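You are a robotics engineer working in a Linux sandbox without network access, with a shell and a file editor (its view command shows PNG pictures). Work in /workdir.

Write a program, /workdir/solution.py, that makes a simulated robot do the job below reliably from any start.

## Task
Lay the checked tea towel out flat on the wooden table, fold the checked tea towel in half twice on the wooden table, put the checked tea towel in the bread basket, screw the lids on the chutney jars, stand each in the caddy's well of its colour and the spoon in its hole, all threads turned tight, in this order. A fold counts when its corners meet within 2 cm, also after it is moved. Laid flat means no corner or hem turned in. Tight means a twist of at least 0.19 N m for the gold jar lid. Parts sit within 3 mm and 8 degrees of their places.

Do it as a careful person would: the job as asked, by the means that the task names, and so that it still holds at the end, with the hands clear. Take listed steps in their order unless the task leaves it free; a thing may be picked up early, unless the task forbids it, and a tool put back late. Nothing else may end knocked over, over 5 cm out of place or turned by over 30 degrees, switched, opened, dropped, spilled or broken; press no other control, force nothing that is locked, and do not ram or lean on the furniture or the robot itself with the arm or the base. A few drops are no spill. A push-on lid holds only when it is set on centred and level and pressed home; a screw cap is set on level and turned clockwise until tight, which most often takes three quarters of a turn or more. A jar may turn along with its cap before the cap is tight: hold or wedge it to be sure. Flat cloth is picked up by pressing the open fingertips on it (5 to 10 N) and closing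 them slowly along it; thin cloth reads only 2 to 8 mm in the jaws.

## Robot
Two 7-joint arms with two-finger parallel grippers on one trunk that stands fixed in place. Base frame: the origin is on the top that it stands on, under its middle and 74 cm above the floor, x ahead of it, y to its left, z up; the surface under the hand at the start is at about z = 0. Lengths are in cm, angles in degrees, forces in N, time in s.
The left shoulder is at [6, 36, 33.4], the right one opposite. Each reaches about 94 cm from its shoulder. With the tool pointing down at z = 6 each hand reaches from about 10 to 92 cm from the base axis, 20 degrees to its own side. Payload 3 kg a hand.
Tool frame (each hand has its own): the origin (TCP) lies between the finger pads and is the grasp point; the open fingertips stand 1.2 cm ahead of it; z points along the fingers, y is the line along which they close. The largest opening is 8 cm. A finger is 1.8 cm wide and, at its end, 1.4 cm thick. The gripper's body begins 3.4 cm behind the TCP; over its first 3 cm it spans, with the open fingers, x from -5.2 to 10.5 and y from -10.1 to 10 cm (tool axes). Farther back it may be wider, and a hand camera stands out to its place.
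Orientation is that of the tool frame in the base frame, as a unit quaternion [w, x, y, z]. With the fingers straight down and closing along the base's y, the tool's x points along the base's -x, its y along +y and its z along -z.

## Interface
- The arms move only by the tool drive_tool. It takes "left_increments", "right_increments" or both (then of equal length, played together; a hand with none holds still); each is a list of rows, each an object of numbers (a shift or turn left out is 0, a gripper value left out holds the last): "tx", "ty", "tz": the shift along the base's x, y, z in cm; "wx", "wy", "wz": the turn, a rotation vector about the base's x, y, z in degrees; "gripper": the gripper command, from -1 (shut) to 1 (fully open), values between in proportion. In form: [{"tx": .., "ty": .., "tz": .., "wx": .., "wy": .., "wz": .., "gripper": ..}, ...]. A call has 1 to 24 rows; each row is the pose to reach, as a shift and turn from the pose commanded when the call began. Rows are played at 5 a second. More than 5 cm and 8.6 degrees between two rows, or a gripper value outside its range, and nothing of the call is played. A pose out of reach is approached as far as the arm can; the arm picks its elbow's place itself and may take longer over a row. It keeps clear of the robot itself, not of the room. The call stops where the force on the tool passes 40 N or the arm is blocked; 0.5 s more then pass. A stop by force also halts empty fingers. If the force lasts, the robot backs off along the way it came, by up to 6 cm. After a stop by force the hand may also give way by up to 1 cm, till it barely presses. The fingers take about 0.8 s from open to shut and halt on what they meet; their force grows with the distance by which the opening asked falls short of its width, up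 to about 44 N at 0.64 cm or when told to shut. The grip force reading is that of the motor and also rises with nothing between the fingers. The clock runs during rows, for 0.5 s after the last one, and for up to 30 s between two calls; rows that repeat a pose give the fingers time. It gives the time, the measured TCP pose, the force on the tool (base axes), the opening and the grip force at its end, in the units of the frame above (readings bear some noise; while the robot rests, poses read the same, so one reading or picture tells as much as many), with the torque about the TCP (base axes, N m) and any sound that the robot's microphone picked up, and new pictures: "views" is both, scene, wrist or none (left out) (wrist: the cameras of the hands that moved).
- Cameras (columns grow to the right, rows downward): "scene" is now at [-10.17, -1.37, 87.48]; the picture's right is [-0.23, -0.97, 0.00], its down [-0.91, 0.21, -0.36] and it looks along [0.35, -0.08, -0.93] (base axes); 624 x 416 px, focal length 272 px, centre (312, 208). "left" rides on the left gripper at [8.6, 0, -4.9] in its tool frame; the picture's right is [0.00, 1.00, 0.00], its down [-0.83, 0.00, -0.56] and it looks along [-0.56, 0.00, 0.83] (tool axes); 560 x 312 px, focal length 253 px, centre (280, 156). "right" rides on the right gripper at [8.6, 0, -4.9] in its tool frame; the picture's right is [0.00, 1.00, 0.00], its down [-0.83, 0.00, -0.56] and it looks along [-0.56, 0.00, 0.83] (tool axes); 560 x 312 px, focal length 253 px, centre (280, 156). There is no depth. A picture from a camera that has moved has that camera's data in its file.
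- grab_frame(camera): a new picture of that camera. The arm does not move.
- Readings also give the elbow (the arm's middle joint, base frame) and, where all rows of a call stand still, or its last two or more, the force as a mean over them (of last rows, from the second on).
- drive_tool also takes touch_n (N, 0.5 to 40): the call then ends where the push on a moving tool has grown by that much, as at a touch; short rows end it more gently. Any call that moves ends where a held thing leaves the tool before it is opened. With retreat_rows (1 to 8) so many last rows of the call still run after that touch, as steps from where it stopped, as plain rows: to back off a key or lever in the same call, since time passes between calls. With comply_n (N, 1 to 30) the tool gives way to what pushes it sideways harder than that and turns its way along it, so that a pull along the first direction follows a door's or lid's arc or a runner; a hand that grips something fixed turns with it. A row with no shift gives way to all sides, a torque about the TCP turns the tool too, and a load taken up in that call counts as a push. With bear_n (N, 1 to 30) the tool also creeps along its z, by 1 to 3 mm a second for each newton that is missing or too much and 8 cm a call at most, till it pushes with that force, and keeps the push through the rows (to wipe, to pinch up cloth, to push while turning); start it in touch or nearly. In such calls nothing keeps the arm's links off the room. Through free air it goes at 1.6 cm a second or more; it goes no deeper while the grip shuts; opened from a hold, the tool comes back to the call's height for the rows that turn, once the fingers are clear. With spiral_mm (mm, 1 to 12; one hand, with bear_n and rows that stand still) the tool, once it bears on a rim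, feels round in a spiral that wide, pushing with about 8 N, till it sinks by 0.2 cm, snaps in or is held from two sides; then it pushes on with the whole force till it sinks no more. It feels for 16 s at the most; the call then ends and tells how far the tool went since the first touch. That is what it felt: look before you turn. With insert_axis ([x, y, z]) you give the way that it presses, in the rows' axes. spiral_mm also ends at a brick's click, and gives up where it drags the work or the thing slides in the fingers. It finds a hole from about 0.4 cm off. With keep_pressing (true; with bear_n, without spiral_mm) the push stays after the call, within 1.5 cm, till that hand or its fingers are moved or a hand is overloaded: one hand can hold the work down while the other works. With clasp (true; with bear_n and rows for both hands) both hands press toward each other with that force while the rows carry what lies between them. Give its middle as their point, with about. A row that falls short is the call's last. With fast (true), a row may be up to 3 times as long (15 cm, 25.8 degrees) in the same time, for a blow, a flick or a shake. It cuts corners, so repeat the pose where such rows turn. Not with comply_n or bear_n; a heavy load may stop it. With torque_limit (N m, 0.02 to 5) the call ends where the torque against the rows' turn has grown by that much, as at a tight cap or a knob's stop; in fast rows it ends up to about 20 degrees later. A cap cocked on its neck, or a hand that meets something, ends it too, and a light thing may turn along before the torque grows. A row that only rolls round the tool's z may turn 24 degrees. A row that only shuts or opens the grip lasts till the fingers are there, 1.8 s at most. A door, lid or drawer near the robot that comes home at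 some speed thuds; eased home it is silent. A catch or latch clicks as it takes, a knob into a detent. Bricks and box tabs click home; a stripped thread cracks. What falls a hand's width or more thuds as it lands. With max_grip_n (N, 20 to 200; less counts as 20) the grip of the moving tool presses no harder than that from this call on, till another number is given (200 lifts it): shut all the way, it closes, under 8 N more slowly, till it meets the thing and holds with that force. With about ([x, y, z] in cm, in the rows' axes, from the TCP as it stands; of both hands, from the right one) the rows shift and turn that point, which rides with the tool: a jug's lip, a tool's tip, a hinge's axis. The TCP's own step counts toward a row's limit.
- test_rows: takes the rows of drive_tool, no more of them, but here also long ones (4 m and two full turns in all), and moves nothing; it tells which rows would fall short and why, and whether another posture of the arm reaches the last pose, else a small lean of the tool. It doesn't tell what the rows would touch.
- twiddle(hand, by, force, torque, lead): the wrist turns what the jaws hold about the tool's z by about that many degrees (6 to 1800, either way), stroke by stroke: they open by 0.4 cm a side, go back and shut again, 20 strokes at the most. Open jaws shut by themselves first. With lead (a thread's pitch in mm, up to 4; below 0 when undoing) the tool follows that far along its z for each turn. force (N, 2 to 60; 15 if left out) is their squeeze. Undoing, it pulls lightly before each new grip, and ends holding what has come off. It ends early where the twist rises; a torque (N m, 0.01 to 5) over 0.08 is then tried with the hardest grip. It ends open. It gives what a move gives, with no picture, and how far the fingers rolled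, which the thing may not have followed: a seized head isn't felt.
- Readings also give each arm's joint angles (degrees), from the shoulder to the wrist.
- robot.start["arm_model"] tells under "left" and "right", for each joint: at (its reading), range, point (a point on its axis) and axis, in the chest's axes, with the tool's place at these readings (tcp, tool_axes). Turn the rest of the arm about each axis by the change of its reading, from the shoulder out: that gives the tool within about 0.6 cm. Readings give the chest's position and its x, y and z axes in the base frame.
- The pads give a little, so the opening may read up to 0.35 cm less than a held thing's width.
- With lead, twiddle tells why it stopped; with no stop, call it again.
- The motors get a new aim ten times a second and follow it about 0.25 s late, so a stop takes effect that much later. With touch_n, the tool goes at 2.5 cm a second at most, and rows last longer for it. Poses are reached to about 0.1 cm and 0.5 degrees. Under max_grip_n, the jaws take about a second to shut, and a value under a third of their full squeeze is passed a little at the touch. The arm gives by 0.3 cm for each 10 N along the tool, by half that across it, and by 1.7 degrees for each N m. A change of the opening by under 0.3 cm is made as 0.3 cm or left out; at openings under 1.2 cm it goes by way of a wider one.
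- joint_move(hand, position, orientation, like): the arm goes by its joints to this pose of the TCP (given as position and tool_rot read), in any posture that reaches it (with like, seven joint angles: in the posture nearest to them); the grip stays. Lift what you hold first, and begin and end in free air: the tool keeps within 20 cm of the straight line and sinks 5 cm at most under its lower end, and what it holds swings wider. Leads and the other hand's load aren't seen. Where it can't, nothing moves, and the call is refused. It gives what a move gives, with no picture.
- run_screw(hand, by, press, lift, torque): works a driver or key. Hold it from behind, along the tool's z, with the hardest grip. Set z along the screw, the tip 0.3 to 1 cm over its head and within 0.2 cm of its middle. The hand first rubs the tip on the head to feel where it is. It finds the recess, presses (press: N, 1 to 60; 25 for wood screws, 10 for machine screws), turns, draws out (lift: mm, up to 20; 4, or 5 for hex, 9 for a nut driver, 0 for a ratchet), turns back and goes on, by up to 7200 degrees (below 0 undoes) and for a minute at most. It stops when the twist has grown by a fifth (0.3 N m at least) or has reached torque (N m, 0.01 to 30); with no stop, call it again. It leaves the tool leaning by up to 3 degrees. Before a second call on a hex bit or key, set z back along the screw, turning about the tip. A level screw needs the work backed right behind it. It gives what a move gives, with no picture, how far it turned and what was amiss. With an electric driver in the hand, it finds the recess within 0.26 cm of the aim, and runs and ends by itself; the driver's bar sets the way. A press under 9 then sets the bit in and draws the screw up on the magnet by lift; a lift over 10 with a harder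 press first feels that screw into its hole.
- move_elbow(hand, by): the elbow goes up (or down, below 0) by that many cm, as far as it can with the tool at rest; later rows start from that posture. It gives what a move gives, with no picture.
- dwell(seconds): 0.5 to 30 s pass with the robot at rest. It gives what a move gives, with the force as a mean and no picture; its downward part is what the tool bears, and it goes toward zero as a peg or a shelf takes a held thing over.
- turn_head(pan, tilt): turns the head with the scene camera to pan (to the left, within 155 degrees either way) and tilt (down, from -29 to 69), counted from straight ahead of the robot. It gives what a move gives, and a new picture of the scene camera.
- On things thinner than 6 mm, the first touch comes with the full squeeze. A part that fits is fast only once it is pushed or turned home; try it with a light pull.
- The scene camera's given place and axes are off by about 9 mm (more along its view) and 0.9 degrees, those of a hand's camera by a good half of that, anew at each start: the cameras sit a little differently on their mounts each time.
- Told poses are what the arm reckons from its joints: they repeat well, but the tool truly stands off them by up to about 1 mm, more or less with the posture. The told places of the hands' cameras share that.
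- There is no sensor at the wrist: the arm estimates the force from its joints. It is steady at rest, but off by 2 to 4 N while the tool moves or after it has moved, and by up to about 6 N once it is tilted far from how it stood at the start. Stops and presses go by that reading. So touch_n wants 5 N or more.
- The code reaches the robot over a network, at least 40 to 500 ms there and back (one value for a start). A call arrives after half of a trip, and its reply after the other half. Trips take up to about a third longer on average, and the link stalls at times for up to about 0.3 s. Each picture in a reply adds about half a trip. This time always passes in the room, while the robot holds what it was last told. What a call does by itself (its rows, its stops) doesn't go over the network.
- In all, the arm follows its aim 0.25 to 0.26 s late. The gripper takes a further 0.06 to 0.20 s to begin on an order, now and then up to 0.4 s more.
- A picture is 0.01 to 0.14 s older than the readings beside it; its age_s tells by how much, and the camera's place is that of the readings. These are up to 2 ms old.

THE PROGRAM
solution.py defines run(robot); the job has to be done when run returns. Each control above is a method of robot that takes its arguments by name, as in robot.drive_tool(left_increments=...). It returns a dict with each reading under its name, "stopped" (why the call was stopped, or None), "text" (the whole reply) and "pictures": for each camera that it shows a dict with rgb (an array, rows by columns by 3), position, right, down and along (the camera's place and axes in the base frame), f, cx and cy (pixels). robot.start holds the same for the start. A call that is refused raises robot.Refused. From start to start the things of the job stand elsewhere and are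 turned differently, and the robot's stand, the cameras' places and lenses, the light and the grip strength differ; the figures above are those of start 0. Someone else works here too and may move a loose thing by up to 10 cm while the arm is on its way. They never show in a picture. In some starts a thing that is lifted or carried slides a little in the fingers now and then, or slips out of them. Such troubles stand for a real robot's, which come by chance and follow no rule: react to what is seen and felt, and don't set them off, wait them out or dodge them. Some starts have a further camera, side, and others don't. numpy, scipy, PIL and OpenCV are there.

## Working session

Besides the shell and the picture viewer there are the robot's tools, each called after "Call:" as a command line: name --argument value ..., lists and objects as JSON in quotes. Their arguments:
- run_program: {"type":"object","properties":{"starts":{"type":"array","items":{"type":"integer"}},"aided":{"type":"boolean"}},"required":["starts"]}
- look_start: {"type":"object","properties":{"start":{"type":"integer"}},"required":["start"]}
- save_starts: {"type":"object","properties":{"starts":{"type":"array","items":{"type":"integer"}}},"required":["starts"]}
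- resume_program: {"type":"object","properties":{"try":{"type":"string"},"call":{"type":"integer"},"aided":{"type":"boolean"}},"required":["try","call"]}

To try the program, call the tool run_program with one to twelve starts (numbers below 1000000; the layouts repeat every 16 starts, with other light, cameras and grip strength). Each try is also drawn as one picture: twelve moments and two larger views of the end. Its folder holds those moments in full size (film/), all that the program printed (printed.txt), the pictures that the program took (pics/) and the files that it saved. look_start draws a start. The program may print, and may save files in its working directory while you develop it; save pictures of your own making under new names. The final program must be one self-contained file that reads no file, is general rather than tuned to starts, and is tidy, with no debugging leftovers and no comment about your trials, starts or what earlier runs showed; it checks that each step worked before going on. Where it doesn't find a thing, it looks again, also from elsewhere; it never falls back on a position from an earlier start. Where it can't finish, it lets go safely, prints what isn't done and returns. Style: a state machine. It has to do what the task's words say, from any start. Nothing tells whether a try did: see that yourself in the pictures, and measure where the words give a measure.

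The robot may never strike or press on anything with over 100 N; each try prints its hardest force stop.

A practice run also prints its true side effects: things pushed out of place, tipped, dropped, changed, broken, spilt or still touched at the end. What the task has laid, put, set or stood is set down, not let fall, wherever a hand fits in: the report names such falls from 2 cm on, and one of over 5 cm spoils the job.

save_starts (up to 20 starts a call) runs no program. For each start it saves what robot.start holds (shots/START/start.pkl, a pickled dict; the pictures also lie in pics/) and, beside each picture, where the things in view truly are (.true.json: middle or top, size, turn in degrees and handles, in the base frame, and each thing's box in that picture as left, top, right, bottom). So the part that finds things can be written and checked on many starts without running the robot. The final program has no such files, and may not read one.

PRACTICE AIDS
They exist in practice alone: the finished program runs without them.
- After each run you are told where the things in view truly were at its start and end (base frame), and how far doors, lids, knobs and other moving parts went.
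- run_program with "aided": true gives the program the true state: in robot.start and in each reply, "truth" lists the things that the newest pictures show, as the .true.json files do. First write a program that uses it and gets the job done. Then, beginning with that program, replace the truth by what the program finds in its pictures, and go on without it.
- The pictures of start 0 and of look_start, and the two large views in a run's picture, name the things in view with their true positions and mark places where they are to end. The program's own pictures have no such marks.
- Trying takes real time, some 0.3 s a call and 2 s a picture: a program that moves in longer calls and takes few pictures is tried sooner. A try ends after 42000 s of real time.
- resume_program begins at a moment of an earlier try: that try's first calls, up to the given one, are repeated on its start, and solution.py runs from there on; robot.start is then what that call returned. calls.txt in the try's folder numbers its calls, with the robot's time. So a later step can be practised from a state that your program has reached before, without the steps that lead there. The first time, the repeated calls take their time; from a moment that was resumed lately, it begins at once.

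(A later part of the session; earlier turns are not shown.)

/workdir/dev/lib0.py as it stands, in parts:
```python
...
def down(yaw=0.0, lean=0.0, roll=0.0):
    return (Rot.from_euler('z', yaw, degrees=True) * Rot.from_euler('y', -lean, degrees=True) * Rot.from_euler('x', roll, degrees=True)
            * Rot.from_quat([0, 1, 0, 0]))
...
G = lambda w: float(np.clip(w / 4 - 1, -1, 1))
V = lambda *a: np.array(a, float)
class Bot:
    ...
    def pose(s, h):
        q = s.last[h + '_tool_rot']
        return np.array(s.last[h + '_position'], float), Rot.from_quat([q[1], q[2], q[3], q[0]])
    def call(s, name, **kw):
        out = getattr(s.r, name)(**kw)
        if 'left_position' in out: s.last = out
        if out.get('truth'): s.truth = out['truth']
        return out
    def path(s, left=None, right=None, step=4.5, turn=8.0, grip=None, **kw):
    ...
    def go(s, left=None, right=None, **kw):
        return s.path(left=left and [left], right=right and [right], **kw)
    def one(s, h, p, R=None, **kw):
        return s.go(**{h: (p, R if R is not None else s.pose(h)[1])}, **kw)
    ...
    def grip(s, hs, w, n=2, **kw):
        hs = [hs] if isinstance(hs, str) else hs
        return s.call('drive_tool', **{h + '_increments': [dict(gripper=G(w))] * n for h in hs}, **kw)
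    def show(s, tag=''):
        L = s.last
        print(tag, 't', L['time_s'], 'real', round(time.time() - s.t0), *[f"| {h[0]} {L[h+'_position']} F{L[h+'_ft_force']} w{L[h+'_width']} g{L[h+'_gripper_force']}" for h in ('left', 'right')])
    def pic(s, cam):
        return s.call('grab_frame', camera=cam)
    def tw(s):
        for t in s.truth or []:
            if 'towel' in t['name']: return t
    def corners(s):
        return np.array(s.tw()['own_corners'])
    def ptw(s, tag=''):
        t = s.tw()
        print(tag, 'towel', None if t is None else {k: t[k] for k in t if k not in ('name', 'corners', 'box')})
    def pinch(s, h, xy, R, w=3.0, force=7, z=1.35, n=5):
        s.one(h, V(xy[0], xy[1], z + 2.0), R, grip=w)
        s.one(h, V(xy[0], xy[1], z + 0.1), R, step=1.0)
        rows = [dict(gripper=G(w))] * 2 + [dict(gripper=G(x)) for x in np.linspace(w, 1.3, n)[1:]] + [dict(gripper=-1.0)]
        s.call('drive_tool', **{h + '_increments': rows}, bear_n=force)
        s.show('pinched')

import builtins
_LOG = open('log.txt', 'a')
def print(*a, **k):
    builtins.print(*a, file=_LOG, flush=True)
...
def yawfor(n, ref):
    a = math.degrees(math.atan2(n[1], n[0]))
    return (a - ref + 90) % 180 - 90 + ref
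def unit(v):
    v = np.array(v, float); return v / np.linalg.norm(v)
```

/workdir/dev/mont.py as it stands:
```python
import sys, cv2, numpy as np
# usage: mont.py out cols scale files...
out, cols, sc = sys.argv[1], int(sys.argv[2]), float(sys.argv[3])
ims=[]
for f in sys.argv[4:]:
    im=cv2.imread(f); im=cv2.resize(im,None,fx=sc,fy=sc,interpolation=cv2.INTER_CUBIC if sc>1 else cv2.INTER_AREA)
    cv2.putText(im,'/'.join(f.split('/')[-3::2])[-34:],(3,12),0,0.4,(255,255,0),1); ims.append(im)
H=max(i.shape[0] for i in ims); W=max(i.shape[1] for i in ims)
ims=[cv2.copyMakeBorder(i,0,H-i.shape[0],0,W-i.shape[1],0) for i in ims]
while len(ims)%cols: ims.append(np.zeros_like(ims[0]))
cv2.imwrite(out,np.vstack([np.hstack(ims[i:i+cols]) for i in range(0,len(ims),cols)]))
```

```bash
cd /workdir
python3 - <<'E'
s=open('/workdir/dev/lib0.py').read()
a=s.index('    def pinch'); b=s.index('import builtins')
s=s[:a]+'''    def pinch(s, T, w=4.5, zc=1.12, lift=3):
        """T: {hand:(xy,R)}"""
        hs = list(T)
        s.go(**{h: (V(*T[h][0], 4.5), T[h][1]) for h in hs}, grip=w)
        s.go(**{h: (V(*T[h][0], 2.0), T[h][1]) for h in hs}, step=0.9)
        args = {}
        for h in hs:
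            d = V(*T[h][0], zc) - s.pose(h)[0]; n = 7
            args[h + '_increments'] = [dict(tx=d[0], ty=d[1], tz=d[2] * min(1, (i + 1) / n)) for i in range(n + 1)]
        s.call('drive_tool', **args)
        info = [(s.last[h + '_position'][2], s.last[h + '_ft_force'][2]) for h in hs]; stops = [s.last['stopped']]
        rows = [dict(gripper=G(x)) for x in np.arange(w - 0.34, 0.45, -0.34)] + [dict(gripper=-1.)]
        s.call('drive_tool', **{h + '_increments': rows for h in hs}); stops.append(s.last['stopped'])
        s.go(**{h: (V(*T[h][0], 1.4 + lift), T[h][1]) for h in hs}, grip=0, step=1.5)
        ok = [s.last[h + '_width'] > 0.12 and s.last[h + '_gripper_force'] > 2 for h in hs]
        print('PINCH', hs, [np.round(T[h][0], 1).tolist() for h in hs], ok, [(s.last[h + '_width'], s.last[h + '_gripper_force']) for h in hs], info, [x[55:75] for x in stops if x], 't', s.last['time_s'])
        return all(ok)

'''+s[b:]
open('/workdir/dev/lib0.py','w').write(s)
E
cat > dev/t4.py <<'E'
def grab(b,h,fn,ref):
    for k in range(3):
        b.pic('scene')
        t,d=fn(); p=t[:2]+(3.3+0.5*k)*d; R=down(yawfor(d,ref))
        b.one(h,[p[0],p[1],9],R,grip=4.5+0.5*k)
        if b.pinch({h:(p,R)},4.5+0.5*k): return True
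    raise SystemExit
def flatten(b):
    b.go(left=([38,-5,30],down(0)), right=([42,-56,30],down(0)))
    grab(b,'left',lambda:(b.corners()[3],unit([-1,-1.05])),-45+90-0 if 0 else 0)
    H=down(-55,40)
    b.path(left=[([33,-22,25],down(-55,20)),([38,-27,53],H),([42,-30,48],H),([42,-15,36],H),([42,10,18],down(-90))],step=4,grip=0); b.show()
    b.one('right',[44,-28,25],down(0,-30),views='wrist'); b.ptw('trail')
    grab(b,'right',lambda:(b.corners()[1],unit(np.array(b.tw()['centre'])[:2]-b.corners()[1][:2])),90)
    R=down(90); H=down(-90)
    b.path(left=[([44,4,30],H),([44,4,24],H),([38,4,14],H),([36,6,10],H)],right=[([44,-36,30],R),([44,-36,24],R),([39,-36,12],R),([37,-35,3],R)],step=3.5,grip=0); b.show(); b.ptw('diag')
    b.grip('right',4)
    b.path(right=[([38,-37,12],R),([47,-22,27],down(0,-30))],views='wrist'); b.ptw('laid')
    if b.corners()[0][1]>-17: raise SystemExit
    def fb():
        c=b.corners(); t=c[0]; return t,unit(unit(c[1]-t)[:2]+unit(c[3]-t)[:2])
    grab(b,'right',fb,0)
    R=down(0,-20); H=down(-45)
    b.path(left=[([36,-2,25],H),([32,-7,37],H)],right=[([38,-30,25],R),([32,-38.5,37],R)],step=4,grip=0,views='scene'); b.show(); b.ptw('edge')
    b.path(left=[([22,-7,34],H),([22,-7,28],H),([47,-7,3],down(0))],right=[([22,-39,34],R),([22,-39,28],R),([47,-39,3],down(0))],step=3,views='scene'); b.show(); b.ptw('down')
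    b.grip(['left','right'],4)
    b.path(left=[([47,-6,12],down(0)),([42,15,30],down(0,-30))],right=[([47,-39.5,12],down(0)),([44,-24,32],down(0,-30))],views='both'); b.show(); b.ptw('flat')
def run(robot):
    try: flatten(Bot(robot))
    except SystemExit: print('abort')
E
cat dev/lib0.py dev/t4.py > solution.py
```

```text
(no output)
```

Call:
run_program --starts '[0,1,3,4]' --aided true

```text
start 0: the program ran to its end; ended at 101 s after 39 calls; force stops 1, the hardest at 57 N; side effects: none; picture: runs/012_start0/film.png
truly, at the start (base frame, cm): checked tea towel middle [22.6, -24.2, 1.8], its own corners [[19.6, -16.6, 0.1], [14.1, -22.2, 2.0], [29.0, -35.4, 0.3], [36.9, -20.6, 0.1]], 31% lying open; wooden table top [36.9, -26.2, 0.0], turned -90.0 degrees; wooden caddy middle [22.1, 2.3, 1.2], turned -101.0 degrees; cilantro chutney jar middle [30.8, 18.6, 3.0], turned -85.0 degrees; tomato chutney jar middle [23.0, 18.0, 3.0], turned -85.0 degrees; chutney spoon middle [19.4, 14.4, 6.3], turned -85.0 degrees; gold jar lid middle [15.2, 17.3, 1.1], turned -85.0 degrees; gold jar lid middle [7.4, 16.6, 1.1], turned -85.0 degrees; bread basket middle [20.7, -56.4, 2.0], turned -77.0 degrees; leaflet middle [64.6, -24.0, 13.3], turned -90.0 degrees
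truly, at the end (base frame, cm): checked tea towel middle [39.4, -24.2, 0.4], its own corners [[38.3, -39.3, 0.2], [35.4, -46.5, 0.2], [22.2, -16.7, 0.3], [51.3, -7.6, 2.0]], 64% lying open; wooden table top [36.9, -26.2, 0.0], turned -90.0 degrees; bread basket top [20.7, -56.4, 0.5], turned -77.0 degrees; wooden caddy middle [22.1, 2.3, 1.2], turned -101.0 degrees; cilantro chutney jar middle [30.8, 18.6, 3.0], turned -85.0 degrees; tomato chutney jar middle [23.0, 18.0, 3.0], turned -85.0 degrees; chutney spoon middle [19.4, 14.4, 6.3], turned -85.0 degrees; gold jar lid middle [15.2, 17.3, 1.1], turned -85.0 degrees; gold jar lid middle [7.4, 16.6, 1.1], turned -85.0 degrees; leaflet middle [64.6, -24.0, 13.3], turned -90.0 degrees; narrow dish middle [19.1, 17.6, 1.3], turned -85.0 degrees

start 1: the program ran to its end; ended at 97 s after 46 calls; force stops 3, the hardest at 66 N; side effects: none; picture: runs/012_start1/film.png
truly, at the start (base frame, cm): checked tea towel middle [22.6, -24.2, 1.8], its own corners [[19.6, -16.6, 0.1], [14.1, -22.2, 2.0], [29.0, -35.4, 0.3], [36.9, -20.6, 0.1]], 31% lying open; wooden table top [36.9, -26.2, 0.0], turned -90.0 degrees; wooden caddy middle [23.9, 1.7, 1.2], turned -74.0 degrees; cilantro chutney jar middle [30.9, 18.0, 3.0], turned -93.0 degrees; tomato chutney jar middle [23.2, 18.5, 3.0], turned -93.0 degrees; chutney spoon middle [19.1, 15.5, 6.3], turned -93.0 degrees; gold jar lid middle [15.4, 18.9, 1.1], turned -93.0 degrees; gold jar lid middle [7.6, 19.4, 1.1], turned -93.0 degrees; leaflet middle [63.5, -19.4, 13.3], turned -84.0 degrees; bread basket middle [16.4, -58.5, 2.0], turned -92.0 degrees
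truly, at the end (base frame, cm): checked tea towel middle [35.3, -23.3, 0.5], its own corners [[49.7, -42.0, 0.7], [23.5, -42.1, 0.1], [21.4, -15.5, 0.3], [51.1, -8.6, 1.7]], 78% lying open; wooden table top [36.9, -26.2, 0.0], turned -90.0 degrees; wooden caddy middle [23.9, 1.7, 1.2], turned -74.0 degrees; cilantro chutney jar middle [30.9, 18.0, 3.0], turned -93.0 degrees; tomato chutney jar middle [23.2, 18.5, 3.0], turned -93.0 degrees; chutney spoon middle [19.1, 15.5, 6.3], turned -93.0 degrees; gold jar lid middle [15.4, 18.9, 1.1], turned -93.0 degrees; gold jar lid middle [7.6, 19.4, 1.1], turned -93.0 degrees; leaflet middle [63.5, -19.4, 13.3], turned -84.0 degrees; narrow dish middle [19.3, 18.7, 1.3], turned -93.0 degrees

start 3: the program ran to its end; ended at 123 s after 46 calls; force stops 0; side effects: none; picture: runs/012_start3/film.png
truly, at the start (base frame, cm): checked tea towel middle [22.6, -24.2, 1.8], its own corners [[19.6, -16.6, 0.1], [14.1, -22.2, 2.0], [29.0, -35.4, 0.3], [36.9, -20.6, 0.1]], 31% lying open; wooden table top [36.9, -26.2, 0.0], turned -90.0 degrees; wooden caddy middle [20.5, 2.7, 1.2], turned -87.0 degrees; cilantro chutney jar middle [31.0, 18.0, 3.0], turned -86.0 degrees; tomato chutney jar middle [23.2, 17.5, 3.0], turned -86.0 degrees; chutney spoon middle [19.5, 14.1, 6.3], turned -86.0 degrees; gold jar lid middle [15.4, 17.0, 1.1], turned -86.0 degrees; gold jar lid middle [7.7, 16.5, 1.1], turned -86.0 degrees; leaflet middle [65.6, -25.3, 13.3], turned -88.0 degrees; bread basket middle [21.6, -57.3, 2.0], turned -91.0 degrees
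truly, at the end (base frame, cm): checked tea towel middle [35.9, -24.0, 0.2], its own corners [[51.5, -41.7, 1.2], [20.5, -44.1, 0.2], [20.6, -4.5, 0.4], [51.6, -4.4, 0.8]], 95% lying open; wooden table top [36.9, -26.2, 0.0], turned -90.0 degrees; bread basket top [21.6, -57.3, 0.5], turned -91.0 degrees; wooden caddy middle [20.5, 2.7, 1.2], turned -87.0 degrees; cilantro chutney jar middle [31.0, 18.0, 3.0], turned -86.0 degrees; tomato chutney jar middle [23.2, 17.5, 3.0], turned -86.0 degrees; chutney spoon middle [19.5, 14.1, 6.3], turned -86.0 degrees; gold jar lid middle [15.4, 17.0, 1.1], turned -86.0 degrees; gold jar lid middle [7.7, 16.5, 1.1], turned -86.0 degrees; leaflet middle [65.6, -25.3, 13.3], turned -88.0 degrees; narrow dish middle [19.3, 17.3, 1.3], turned -86.0 degrees

start 4: the program ran to its end; ended at 137 s after 60 calls; force stops 4, the hardest at 73 N; side effects: none; picture: runs/012_start4/film.png
truly, at the start (base frame, cm): checked tea towel middle [22.6, -24.2, 1.8], its own corners [[19.6, -16.6, 0.1], [14.1, -22.2, 2.0], [29.0, -35.4, 0.3], [36.9, -20.6, 0.1]], 31% lying open; wooden table top [36.9, -26.2, 0.0], turned -90.0 degrees; bread basket top [20.5, -56.4, 0.5], turned -84.0 degrees; wooden caddy middle [23.6, 2.9, 1.2], turned -89.0 degrees; cilantro chutney jar middle [30.8, 17.1, 3.0], turned -97.0 degrees; tomato chutney jar middle [23.0, 18.1, 3.0], turned -97.0 degrees; chutney spoon middle [18.8, 15.4, 6.3], turned -97.0 degrees; gold jar lid middle [15.3, 19.1, 1.1], turned -97.0 degrees; gold jar lid middle [7.6, 20.1, 1.1], turned -97.0 degrees; leaflet middle [64.7, -18.5, 13.3], turned -90.0 degrees; bread basket middle [20.5, -56.4, 2.0], turned -84.0 degrees
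truly, at the end (base frame, cm): checked tea towel middle [41.2, -29.7, 0.7], its own corners [[47.9, -34.6, 0.2], [32.7, -39.5, 0.1], [21.7, -18.4, 0.3], [51.6, -8.1, 0.4]], 66% lying open; wooden table top [36.9, -26.2, 0.0], turned -90.0 degrees; bread basket top [20.5, -56.4, 0.5], turned -84.0 degrees; wooden caddy middle [23.6, 2.9, 1.2], turned -89.0 degrees; cilantro chutney jar middle [30.8, 17.1, 3.0], turned -97.0 degrees; tomato chutney jar middle [23.0, 18.1, 3.0], turned -97.0 degrees; chutney spoon middle [18.8, 15.4, 6.3], turned -97.0 degrees; gold jar lid middle [15.3, 19.1, 1.1], turned -97.0 degrees; gold jar lid middle [7.6, 20.1, 1.1], turned -97.0 degrees; leaflet middle [64.7, -18.5, 13.3], turned -90.0 degrees; narrow dish middle [19.2, 18.6, 1.3], turned -97.0 degrees
```

```bash
cd /workdir; for s in 0 1 3 4; do echo == $s; grep -E 'PINCH|STOP|SHORT|edge' runs/012_start$s/log.txt | sed "s/'centre'.*own_corners//" | cut -c1-170; done; python3 dev/mont.py pics/m.png 4 0.7 $(for s in 0 1 3 4; do ls runs/012_start$s/pics/*right.png | grep -v 000_| head -n 2 | tail -n 1; done) $(for s in 0 1 3 4; do ls runs/012_start$s/pics/*scene.png | tail -n 3 | head -n 1; done) $(for s in 0 1 3 4; do ls runs/012_start$s/pics/*right.png | tail -n 1; done)
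```

```text
== 0
STOP stopped in row 2 (left hand): the held thing left the tool; the commanded pose is now the measured one
PINCH ['left'] [[34.6, -23.0]] [False] [(0.0, 29.3)] [(1.42, 7.2)] [] t 19.6
PINCH ['left'] [[35.0, -22.4]] [True] [(0.26, 43.9)] [(1.41, 5.7)] [] t 34.4
PINCH ['right'] [[46.2, -21.4]] [True] [(0.29, 11.0)] [(1.38, 5.5)] ['tool; the commanded '] t 64.3
PINCH ['right'] [[34.4, -26.4]] [True] [(0.22, 7.6)] [(1.55, 21.6)] ['ssed its limit at 57'] t 87.2
edge towel {': [[32.3, -39.8, 30.4], [28.4, -42.2, 19.2], [25.4, -16.3, 11.2], [33.2, -8.4, 38.6]], 'lies_open': 0.22}
== 1
PINCH ['left'] [[34.6, -23.0]] [True] [(0.22, 26.8)] [(1.39, 6.6)] ['tool; the commanded '] t 14.2
PINCH ['right'] [[42.5, -20.8]] [False] [(0.0, 27.2)] [(1.44, 3.8)] ['ssed its limit at 63'] t 35.3
PINCH ['right'] [[42.5, -20.3]] [False] [(0.0, 26.4)] [(1.4, 10.0)] ['ssed its limit at 66'] t 46.2
PINCH ['right'] [[42.3, -19.8]] [True] [(0.26, 34.8)] [(1.43, 9.0)] ['ssed its limit at 54'] t 59.5
PINCH ['right'] [[45.0, -25.1]] [True] [(0.24, 34.8)] [(1.4, 6.7)] [] t 85.9
edge towel {': [[34.8, -39.1, 35.3], [25.6, -43.8, 13.3], [25.2, -17.5, 10.0], [33.7, -9.4, 37.4]], 'lies_open': 0.18}
== 3
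PINCH ['left'] [[34.6, -23.0]] [True] [(0.2, 35.2)] [(1.4, 5.0)] [] t 19.5
PINCH ['right'] [[40.6, -20.2]] [False] [(0.0, 28.8)] [(1.5, 6.1)] [] t 44.1
STOP stopped in row 2 (right hand): the held thing left the tool; the commanded pose is now the measured one
PINCH ['right'] [[39.2, -19.2]] [False] [(0.0, 32.2)] [(1.47, 4.7)] [] t 61.8
PINCH ['right'] [[37.8, -18.3]] [True] [(0.22, 41.3)] [(1.43, 6.2)] [] t 85.2
PINCH ['right'] [[45.0, -25.1]] [True] [(0.22, 35.3)] [(1.42, 2.3)] [] t 109.5
edge towel {': [[34.4, -39.6, 35.7], [25.2, -43.0, 10.7], [25.8, -8.3, 8.4], [33.8, -9.1, 37.3]], 'lies_open': 0.16}
== 4
PINCH ['left'] [[34.6, -23.0]] [True] [(0.18, 38.7)] [(1.35, 7.0)] [] t 16.4
PINCH ['right'] [[37.4, -21.9]] [False] [(0.0, 10.0)] [(1.55, 1.2)] ['ssed its limit at 65'] t 49.0
PINCH ['right'] [[38.4, -21.1]] [False] [(0.0, 24.8)] [(1.42, 24.7)] [] t 64.5
PINCH ['right'] [[39.3, -20.7]] [True] [(0.17, 39.4)] [(1.59, 0.5)] ['ssed its limit at 73'] t 79.2
PINCH ['right'] [[42.0, -25.4]] [False] [(0.0, 30.5)] [(1.56, 26.0)] ['ssed its limit at 55'] t 100.5
PINCH ['right'] [[41.7, -25.3]] [False] [(0.0, 28.2)] [(1.59, 10.6)] ['ssed its limit at 51'] t 111.0
PINCH ['right'] [[41.3, -24.8]] [True] [(0.34, 4.4)] [(1.6, 17.2)] ['tool; the commanded '] t 124.2
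edge towel {': [[32.6, -37.3, 29.5], [29.1, -39.9, 19.3], [29.1, -20.3, 9.8], [32.7, -7.7, 37.2]], 'lies_open': 0.2}
```

View /workdir/pics/m.png

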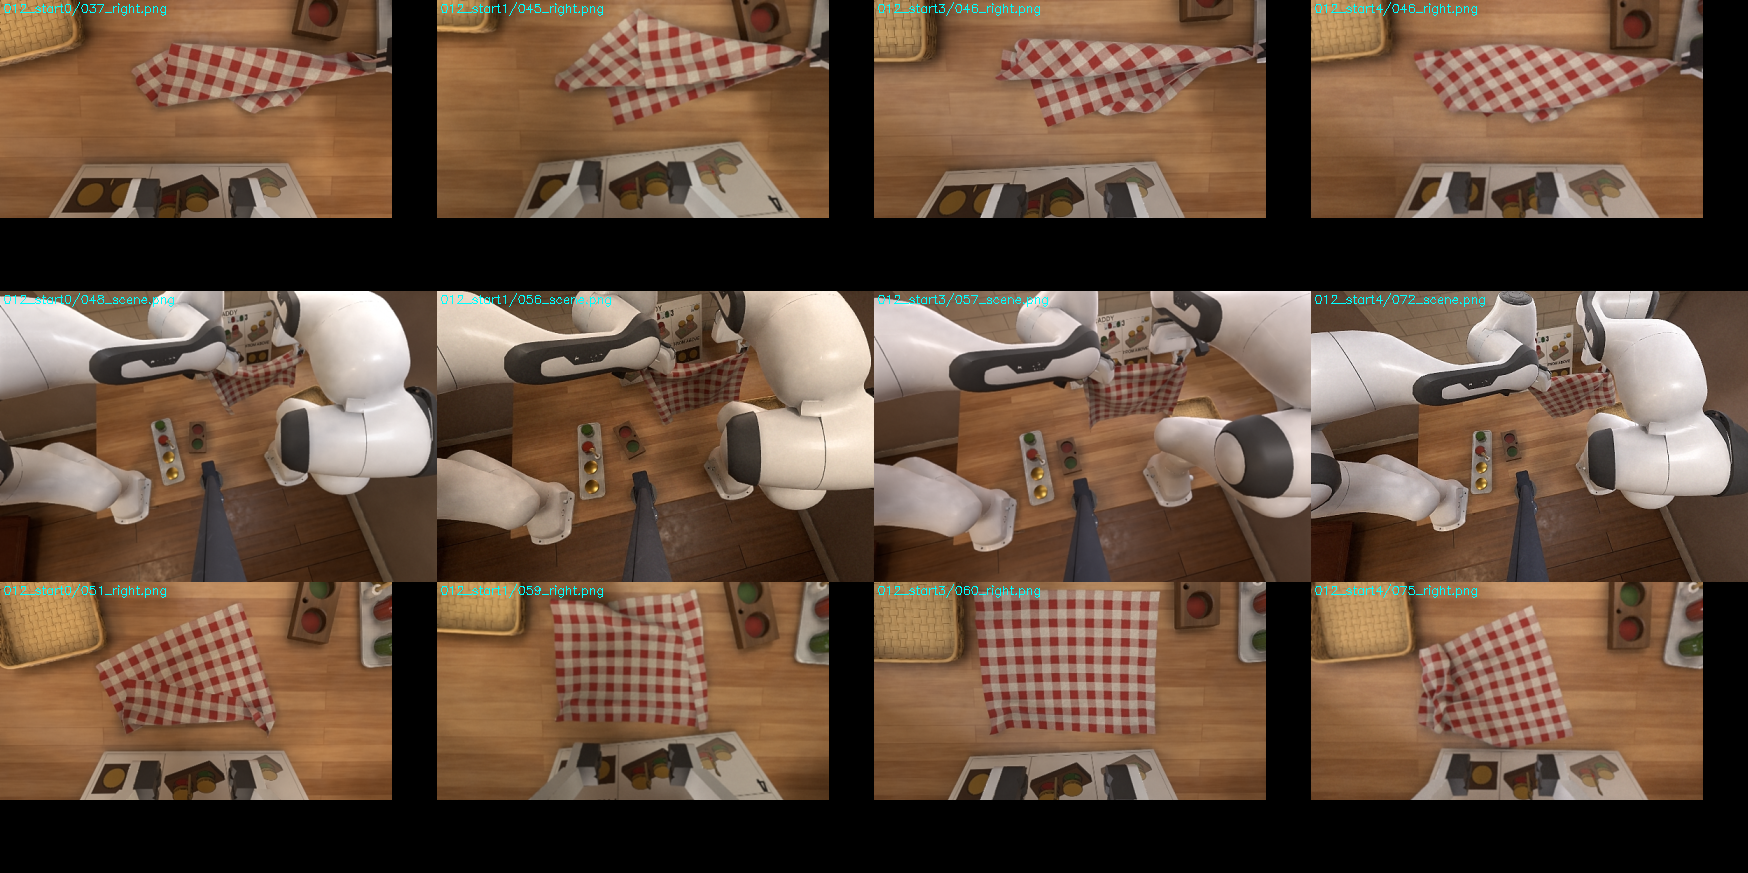

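```bash
cd /workdir && ls -la . dev runs | head -100 && cat dev/lib0.py
```

```text
.:
total 44
drwxr-xr-x  7 agent agent 4096 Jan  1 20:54 .
drwxr-xr-x 22 root  root  4096 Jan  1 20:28 ..
drwxr-xr-x  2 agent agent 4096 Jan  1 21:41 dev
drwxr-xr-x  2 agent agent 4096 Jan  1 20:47 pics
drwxr-xr-x 33 agent agent 4096 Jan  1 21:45 runs
drwxr-xr-x 18 agent agent 4096 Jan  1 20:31 shots
-rw-r--r--  1 agent agent 7604 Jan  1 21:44 solution.py
drwxr-xr-x  3 agent agent 4096 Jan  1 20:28 start0
-rw-r--r--  1 agent agent  734 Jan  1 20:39 summ.py

dev:
total 56
drwxr-xr-x 2 agent agent 4096 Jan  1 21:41 .
drwxr-xr-x 7 agent agent 4096 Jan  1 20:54 ..
-rw-r--r-- 1 agent agent 1741 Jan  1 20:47 kin.py
-rw-r--r-- 1 agent agent 5733 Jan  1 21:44 lib0.py
-rw-r--r-- 1 agent agent  658 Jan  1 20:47 mont.py
-rw-r--r-- 1 agent agent  612 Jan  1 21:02 shelf.py
-rw-r--r-- 1 agent agent  806 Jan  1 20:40 t1.py
-rw-r--r-- 1 agent agent 1100 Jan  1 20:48 t2.py
-rw-r--r-- 1 agent agent 1007 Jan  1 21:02 t3.py
-rw-r--r-- 1 agent agent 1871 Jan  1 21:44 t4.py
-rw-r--r-- 1 agent agent  852 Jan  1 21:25 t5.py
-rw-r--r-- 1 agent agent 1832 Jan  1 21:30 t6.py
-rw-r--r-- 1 agent agent 1032 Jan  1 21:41 t7.py

runs:
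total 132
drwxr-xr-x 33 agent agent 4096 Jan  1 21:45 .
drwxr-xr-x  7 agent agent 4096 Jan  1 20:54 ..
drwxr-xr-x  3 agent agent 4096 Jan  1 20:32 002_start1
drwxr-xr-x  4 agent agent 4096 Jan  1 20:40 003_start0
drwxr-xr-x  4 agent agent 4096 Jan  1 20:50 004_start4
drwxr-xr-x  4 agent agent 4096 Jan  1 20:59 005_start4
drwxr-xr-x  4 agent agent 4096 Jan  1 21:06 006_start1
drwxr-xr-x  4 agent agent 4096 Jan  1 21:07 006_start4
drwxr-xr-x  4 agent agent 4096 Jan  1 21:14 007_start0
drwxr-xr-x  4 agent agent 4096 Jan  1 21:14 007_start1
drwxr-xr-x  4 agent agent 4096 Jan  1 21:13 007_start2
drwxr-xr-x  4 agent agent 4096 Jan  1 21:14 007_start3
drwxr-xr-x  4 agent agent 4096 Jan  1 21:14 007_start4
drwxr-xr-x  4 agent agent 4096 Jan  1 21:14 007_start5
drwxr-xr-x  4 agent agent 4096 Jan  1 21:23 008_start0
drwxr-xr-x  4 agent agent 4096 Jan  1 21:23 008_start1
drwxr-xr-x  4 agent agent 4096 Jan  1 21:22 008_start3
drwxr-xr-x  4 agent agent 4096 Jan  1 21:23 008_start4
drwxr-xr-x  4 agent agent 4096 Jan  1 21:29 009_start3
drwxr-xr-x  4 agent agent 4096 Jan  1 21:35 010_start0
drwxr-xr-x  4 agent agent 4096 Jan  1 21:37 010_start1
drwxr-xr-x  4 agent agent 4096 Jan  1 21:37 010_start2
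drwxr-xr-x  4 agent agent 4096 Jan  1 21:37 010_start3
drwxr-xr-x  4 agent agent 4096 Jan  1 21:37 010_start4
drwxr-xr-x  4 agent agent 4096 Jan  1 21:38 010_start5
drwxr-xr-x  4 agent agent 4096 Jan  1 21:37 010_start6
drwxr-xr-x  4 agent agent 4096 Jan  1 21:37 010_start7
drwxr-xr-x  4 agent agent 4096 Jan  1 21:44 011_start0
drwxr-xr-x  4 agent agent 4096 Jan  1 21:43 011_start3
drwxr-xr-x  4 agent agent 4096 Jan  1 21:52 012_start0
drwxr-xr-x  4 agent agent 4096 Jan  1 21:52 012_start1
drwxr-xr-x  4 agent agent 4096 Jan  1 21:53 012_start3
drwxr-xr-x  4 agent agent 4096 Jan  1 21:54 012_start4
import math, time, json, pickle
import numpy as np, cv2
from scipy.spatial.transform import Rotation as Rot, Slerp

def down(yaw=0.0, lean=0.0, roll=0.0):
    return (Rot.from_euler('z', yaw, degrees=True) * Rot.from_euler('y', -lean, degrees=True) * Rot.from_euler('x', roll, degrees=True)
            * Rot.from_quat([0, 1, 0, 0]))
def tip(R, dirdeg, ang):
    """tip the fingers by ang toward world direction dirdeg"""
    a = math.radians(dirdeg)
    return Rot.from_rotvec(np.array([math.sin(a), -math.cos(a), 0]) * math.radians(ang)) * R
G = lambda w: float(np.clip(w / 4 - 1, -1, 1))
V = lambda *a: np.array(a, float)

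class Bot:
    def __init__(s, robot):
        s.r = robot; s.last = robot.start; s.truth = robot.start.get('truth'); s.t0 = time.time()
    def pose(s, h):
        q = s.last[h + '_tool_rot']
        return np.array(s.last[h + '_position'], float), Rot.from_quat([q[1], q[2], q[3], q[0]])
    def call(s, name, **kw):
        out = getattr(s.r, name)(**kw)
        if 'left_position' in out: s.last = out
        if out.get('truth'): s.truth = out['truth']
        return out
    def path(s, left=None, right=None, step=4.5, turn=8.0, grip=None, **kw):
        T = {h: t for h, t in (('left', left), ('right', right)) if t is not None}
        cur = {h: s.pose(h) for h in T}; seq = {h: [] for h in T}; prev = dict(cur)
        for k in range(len(next(iter(T.values())))):
            n = 1
            for h in T:
                p, R = T[h][k]; p0, R0 = prev[h]
                n = max(n, math.ceil(np.linalg.norm(np.array(p) - p0) / step - 1e-6), math.ceil(math.degrees((R * R0.inv()).magnitude()) / turn))
            for h in T:
                p, R = T[h][k]; p = np.array(p, float); p0, R0 = prev[h]; rv = (R * R0.inv()).as_rotvec()
                seq[h] += [(p0 + (p - p0) * i / n, Rot.from_rotvec(rv * i / n) * R0) for i in range(1, n + 1)]
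                prev[h] = (p, R)
        N = len(seq[h])
        for a in range(0, N, 24):
            args = {}
            for h in T:
                p0, R0 = cur[h]; rows = []
                for p, R in seq[h][a:a + 24]:
                    row = dict(zip(('tx', 'ty', 'tz', 'wx', 'wy', 'wz'), map(float, np.r_[p - p0, (R * R0.inv()).as_rotvec(degrees=True)])))
                    if grip is not None: row['gripper'] = G(grip) if not isinstance(grip, dict) else G(grip[h])
                    rows.append(row)
                args[h + '_increments'] = rows; cur[h] = seq[h][a:a + 24][-1]
            k = dict(kw)
            if a + 24 < N: k.pop('views', None)
            out = s.call('drive_tool', **args, **k)
            if out['stopped']:
                print('STOP', out['stopped'][:150]); break
        else:
            for h in T:
                e = np.linalg.norm(s.pose(h)[0] - prev[h][0])
                if e > 0.8: print('SHORT', h, round(e, 2), s.last[h + '_joint angles'])
        return out
    def go(s, left=None, right=None, **kw):
        return s.path(left=left and [left], right=right and [right], **kw)
    def one(s, h, p, R=None, **kw):
        return s.go(**{h: (p, R if R is not None else s.pose(h)[1])}, **kw)
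    def rel(s, h, d, **kw):
        p, R = s.pose(h); return s.one(h, p + np.array(d), R, **kw)
    def grip(s, hs, w, n=2, **kw):
        hs = [hs] if isinstance(hs, str) else hs
        return s.call('drive_tool', **{h + '_increments': [dict(gripper=G(w))] * n for h in hs}, **kw)
    def show(s, tag=''):
        L = s.last
        print(tag, 't', L['time_s'], 'real', round(time.time() - s.t0), *[f"| {h[0]} {L[h+'_position']} F{L[h+'_ft_force']} w{L[h+'_width']} g{L[h+'_gripper_force']}" for h in ('left', 'right')])
    def pic(s, cam):
        return s.call('grab_frame', camera=cam)
    def tw(s):
        for t in s.truth or []:
            if 'towel' in t['name']: return t
    def corners(s):
        return np.array(s.tw()['own_corners'])
    def ptw(s, tag=''):
        t = s.tw()
        print(tag, 'towel', None if t is None else {k: t[k] for k in t if k not in ('name', 'corners', 'box')})
    def pinch(s, T, w=4.5, zc=1.12, lift=3):
        """T: {hand:(xy,R)}"""
        hs = list(T)
        s.go(**{h: (V(*T[h][0], 4.5), T[h][1]) for h in hs}, grip=w)
        s.go(**{h: (V(*T[h][0], 2.0), T[h][1]) for h in hs}, step=0.9)
        args = {}
        for h in hs:
            d = V(*T[h][0], zc) - s.pose(h)[0]; n = 7
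            args[h + '_increments'] = [dict(tx=d[0], ty=d[1], tz=d[2] * min(1, (i + 1) / n)) for i in range(n + 1)]
        s.call('drive_tool', **args)
        info = [(s.last[h + '_position'][2], s.last[h + '_ft_force'][2]) for h in hs]; stops = [s.last['stopped']]
        rows = [dict(gripper=G(x)) for x in np.arange(w - 0.34, 0.45, -0.34)] + [dict(gripper=-1.)]
        s.call('drive_tool', **{h + '_increments': rows for h in hs}); stops.append(s.last['stopped'])
        s.go(**{h: (V(*T[h][0], 1.4 + lift), T[h][1]) for h in hs}, grip=0, step=1.5)
        ok = [s.last[h + '_width'] > 0.12 and s.last[h + '_gripper_force'] > 2 for h in hs]
        print('PINCH', hs, [np.round(T[h][0], 1).tolist() for h in hs], ok, [(s.last[h + '_width'], s.last[h + '_gripper_force']) for h in hs], info, [x[55:75] for x in stops if x], 't', s.last['time_s'])
        return all(ok)

import builtins
_LOG = open('log.txt', 'a')
def print(*a, **k):
    builtins.print(*a, file=_LOG, flush=True)
LAY = [57.15,62.87,55.11,51.78,57.44,59.44,58.53,60.0,63.22,59.13,59.93,55.21,48.28,55.18,54.31,60.63]
def layout(robot):
    return int(np.argmin([abs(x - robot.start['left_position'][0]) for x in LAY]))
def yawfor(n, ref):
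    a = math.degrees(math.atan2(n[1], n[0]))
    return (a - ref + 90) % 180 - 90 + ref
def unit(v):
    v = np.array(v, float); return v / np.linalg.norm(v)
```

```bash
cd /workdir && cat dev/t4.py && cat dev/kin.py && cat dev/mont.py
```

```text
def grab(b,h,fn,ref):
    for k in range(3):
        b.pic('scene')
        t,d=fn(); p=t[:2]+(3.3+0.5*k)*d; R=down(yawfor(d,ref))
        b.one(h,[p[0],p[1],9],R,grip=4.5+0.5*k)
        if b.pinch({h:(p,R)},4.5+0.5*k): return True
    raise SystemExit
def flatten(b):
    b.go(left=([38,-5,30],down(0)), right=([42,-56,30],down(0)))
    grab(b,'left',lambda:(b.corners()[3],unit([-1,-1.05])),-45+90-0 if 0 else 0)
    H=down(-55,40)
    b.path(left=[([33,-22,25],down(-55,20)),([38,-27,53],H),([42,-30,48],H),([42,-15,36],H),([42,10,18],down(-90))],step=4,grip=0); b.show()
    b.one('right',[44,-28,25],down(0,-30),views='wrist'); b.ptw('trail')
    grab(b,'right',lambda:(b.corners()[1],unit(np.array(b.tw()['centre'])[:2]-b.corners()[1][:2])),90)
    R=down(90); H=down(-90)
    b.path(left=[([44,4,30],H),([44,4,24],H),([38,4,14],H),([36,6,10],H)],right=[([44,-36,30],R),([44,-36,24],R),([39,-36,12],R),([37,-35,3],R)],step=3.5,grip=0); b.show(); b.ptw('diag')
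    b.grip('right',4)
    b.path(right=[([38,-37,12],R),([47,-22,27],down(0,-30))],views='wrist'); b.ptw('laid')
    if b.corners()[0][1]>-17: raise SystemExit
    def fb():
        c=b.corners(); t=c[0]; return t,unit(unit(c[1]-t)[:2]+unit(c[3]-t)[:2])
    grab(b,'right',fb,0)
    R=down(0,-20); H=down(-45)
    b.path(left=[([36,-2,25],H),([32,-7,37],H)],right=[([38,-30,25],R),([32,-38.5,37],R)],step=4,grip=0,views='scene'); b.show(); b.ptw('edge')
    b.path(left=[([22,-7,34],H),([22,-7,28],H),([47,-7,3],down(0))],right=[([22,-39,34],R),([22,-39,28],R),([47,-39,3],down(0))],step=3,views='scene'); b.show(); b.ptw('down')
    b.grip(['left','right'],4)
    b.path(left=[([47,-6,12],down(0)),([42,15,30],down(0,-30))],right=[([47,-39.5,12],down(0)),([44,-24,32],down(0,-30))],views='both'); b.show(); b.ptw('flat')
def run(robot):
    try: flatten(Bot(robot))
    except SystemExit: print('abort')
import numpy as np, pickle
from scipy.spatial.transform import Rotation as Rot
from scipy.optimize import least_squares
st=pickle.load(open('/workdir/shots/0/start.pkl','rb'))
AM=st['arm_model']; CH=np.array([0,0,33.4])
def rotm(a,t):
    K=np.array([[0,-a[2],a[1]],[a[2],0,-a[0]],[-a[1],a[0],0]]); return np.eye(3)+np.sin(t)*K+(1-np.cos(t))*K@K
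def fk(h,q):
    m=AM[h]; R=np.eye(3); t=np.zeros(3); pts=[]; axs=[]
    for i in range(7):
        a=np.array(m['axis'][i]); a=a/np.linalg.norm(a); p=np.array(m['point'][i])
        pts.append(R@p+t+CH); axs.append(R@a)
        Ri=rotm(a,np.radians(q[i]-m['at'][i]))
        t=R@(p-Ri@p)+t; R=R@Ri
    return R@np.array(m['tcp'])+t+CH, R@np.array(m['tool_axes']).T, np.array(pts), np.array(axs)
def ik(h,p,R,q0,margin=3,w=0.002):
    rg=np.array(AM[h]['range']); lo=rg[:,0]+margin; hi=rg[:,1]-margin
    q0=np.clip(q0,lo+.01,hi-.01)
    def f(q):
        pp,RR,_,_=fk(h,q)
        return np.r_[pp-p, 20*Rot.from_matrix(RR@R.T).as_rotvec(), w*(q-q0)]
    r=least_squares(f,q0,bounds=(lo,hi))
    return r.x, np.linalg.norm(r.fun[:6])
def down(yaw=0.0, lean=0.0, roll=0.0):
    return (Rot.from_euler('z', yaw, degrees=True) * Rot.from_euler('y', -lean, degrees=True) * Rot.from_euler('x', roll, degrees=True)* Rot.from_quat([0, 1, 0, 0]))
if __name__=='__main__':
    print(fk('left',[45.3, -32.5, 14.5, 170.9, 23.4, 50.0, 40.3])[:3])
    print(fk('right',[-22.3, -98.8, 72.8, 173.7, 76.3, 91.7, -16.0])[:3])
    for z in (1,6,12,20,30,40):
        s=''
        for r in (16,20,22,24,26,28,30,32,34,70,75,80):
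            q,e=ik('right',np.array([6+r,-36,z]),down().as_matrix(),np.array([0,10,0,150,0,30,0.]))
            s+=f' r{r}:{e:.1f}({q[1]:.0f},{q[3]:.0f},{q[4]:.0f})'
        print(z,s)
import sys, cv2, numpy as np
# usage: mont.py out cols scale files...
out, cols, sc = sys.argv[1], int(sys.argv[2]), float(sys.argv[3])
ims=[]
for f in sys.argv[4:]:
    im=cv2.imread(f); im=cv2.resize(im,None,fx=sc,fy=sc,interpolation=cv2.INTER_CUBIC if sc>1 else cv2.INTER_AREA)
    cv2.putText(im,'/'.join(f.split('/')[-3::2])[-34:],(3,12),0,0.4,(255,255,0),1); ims.append(im)
H=max(i.shape[0] for i in ims); W=max(i.shape[1] for i in ims)
ims=[cv2.copyMakeBorder(i,0,H-i.shape[0],0,W-i.shape[1],0) for i in ims]
while len(ims)%cols: ims.append(np.zeros_like(ims[0]))
cv2.imwrite(out,np.vstack([np.hstack(ims[i:i+cols]) for i in range(0,len(ims),cols)]))
```

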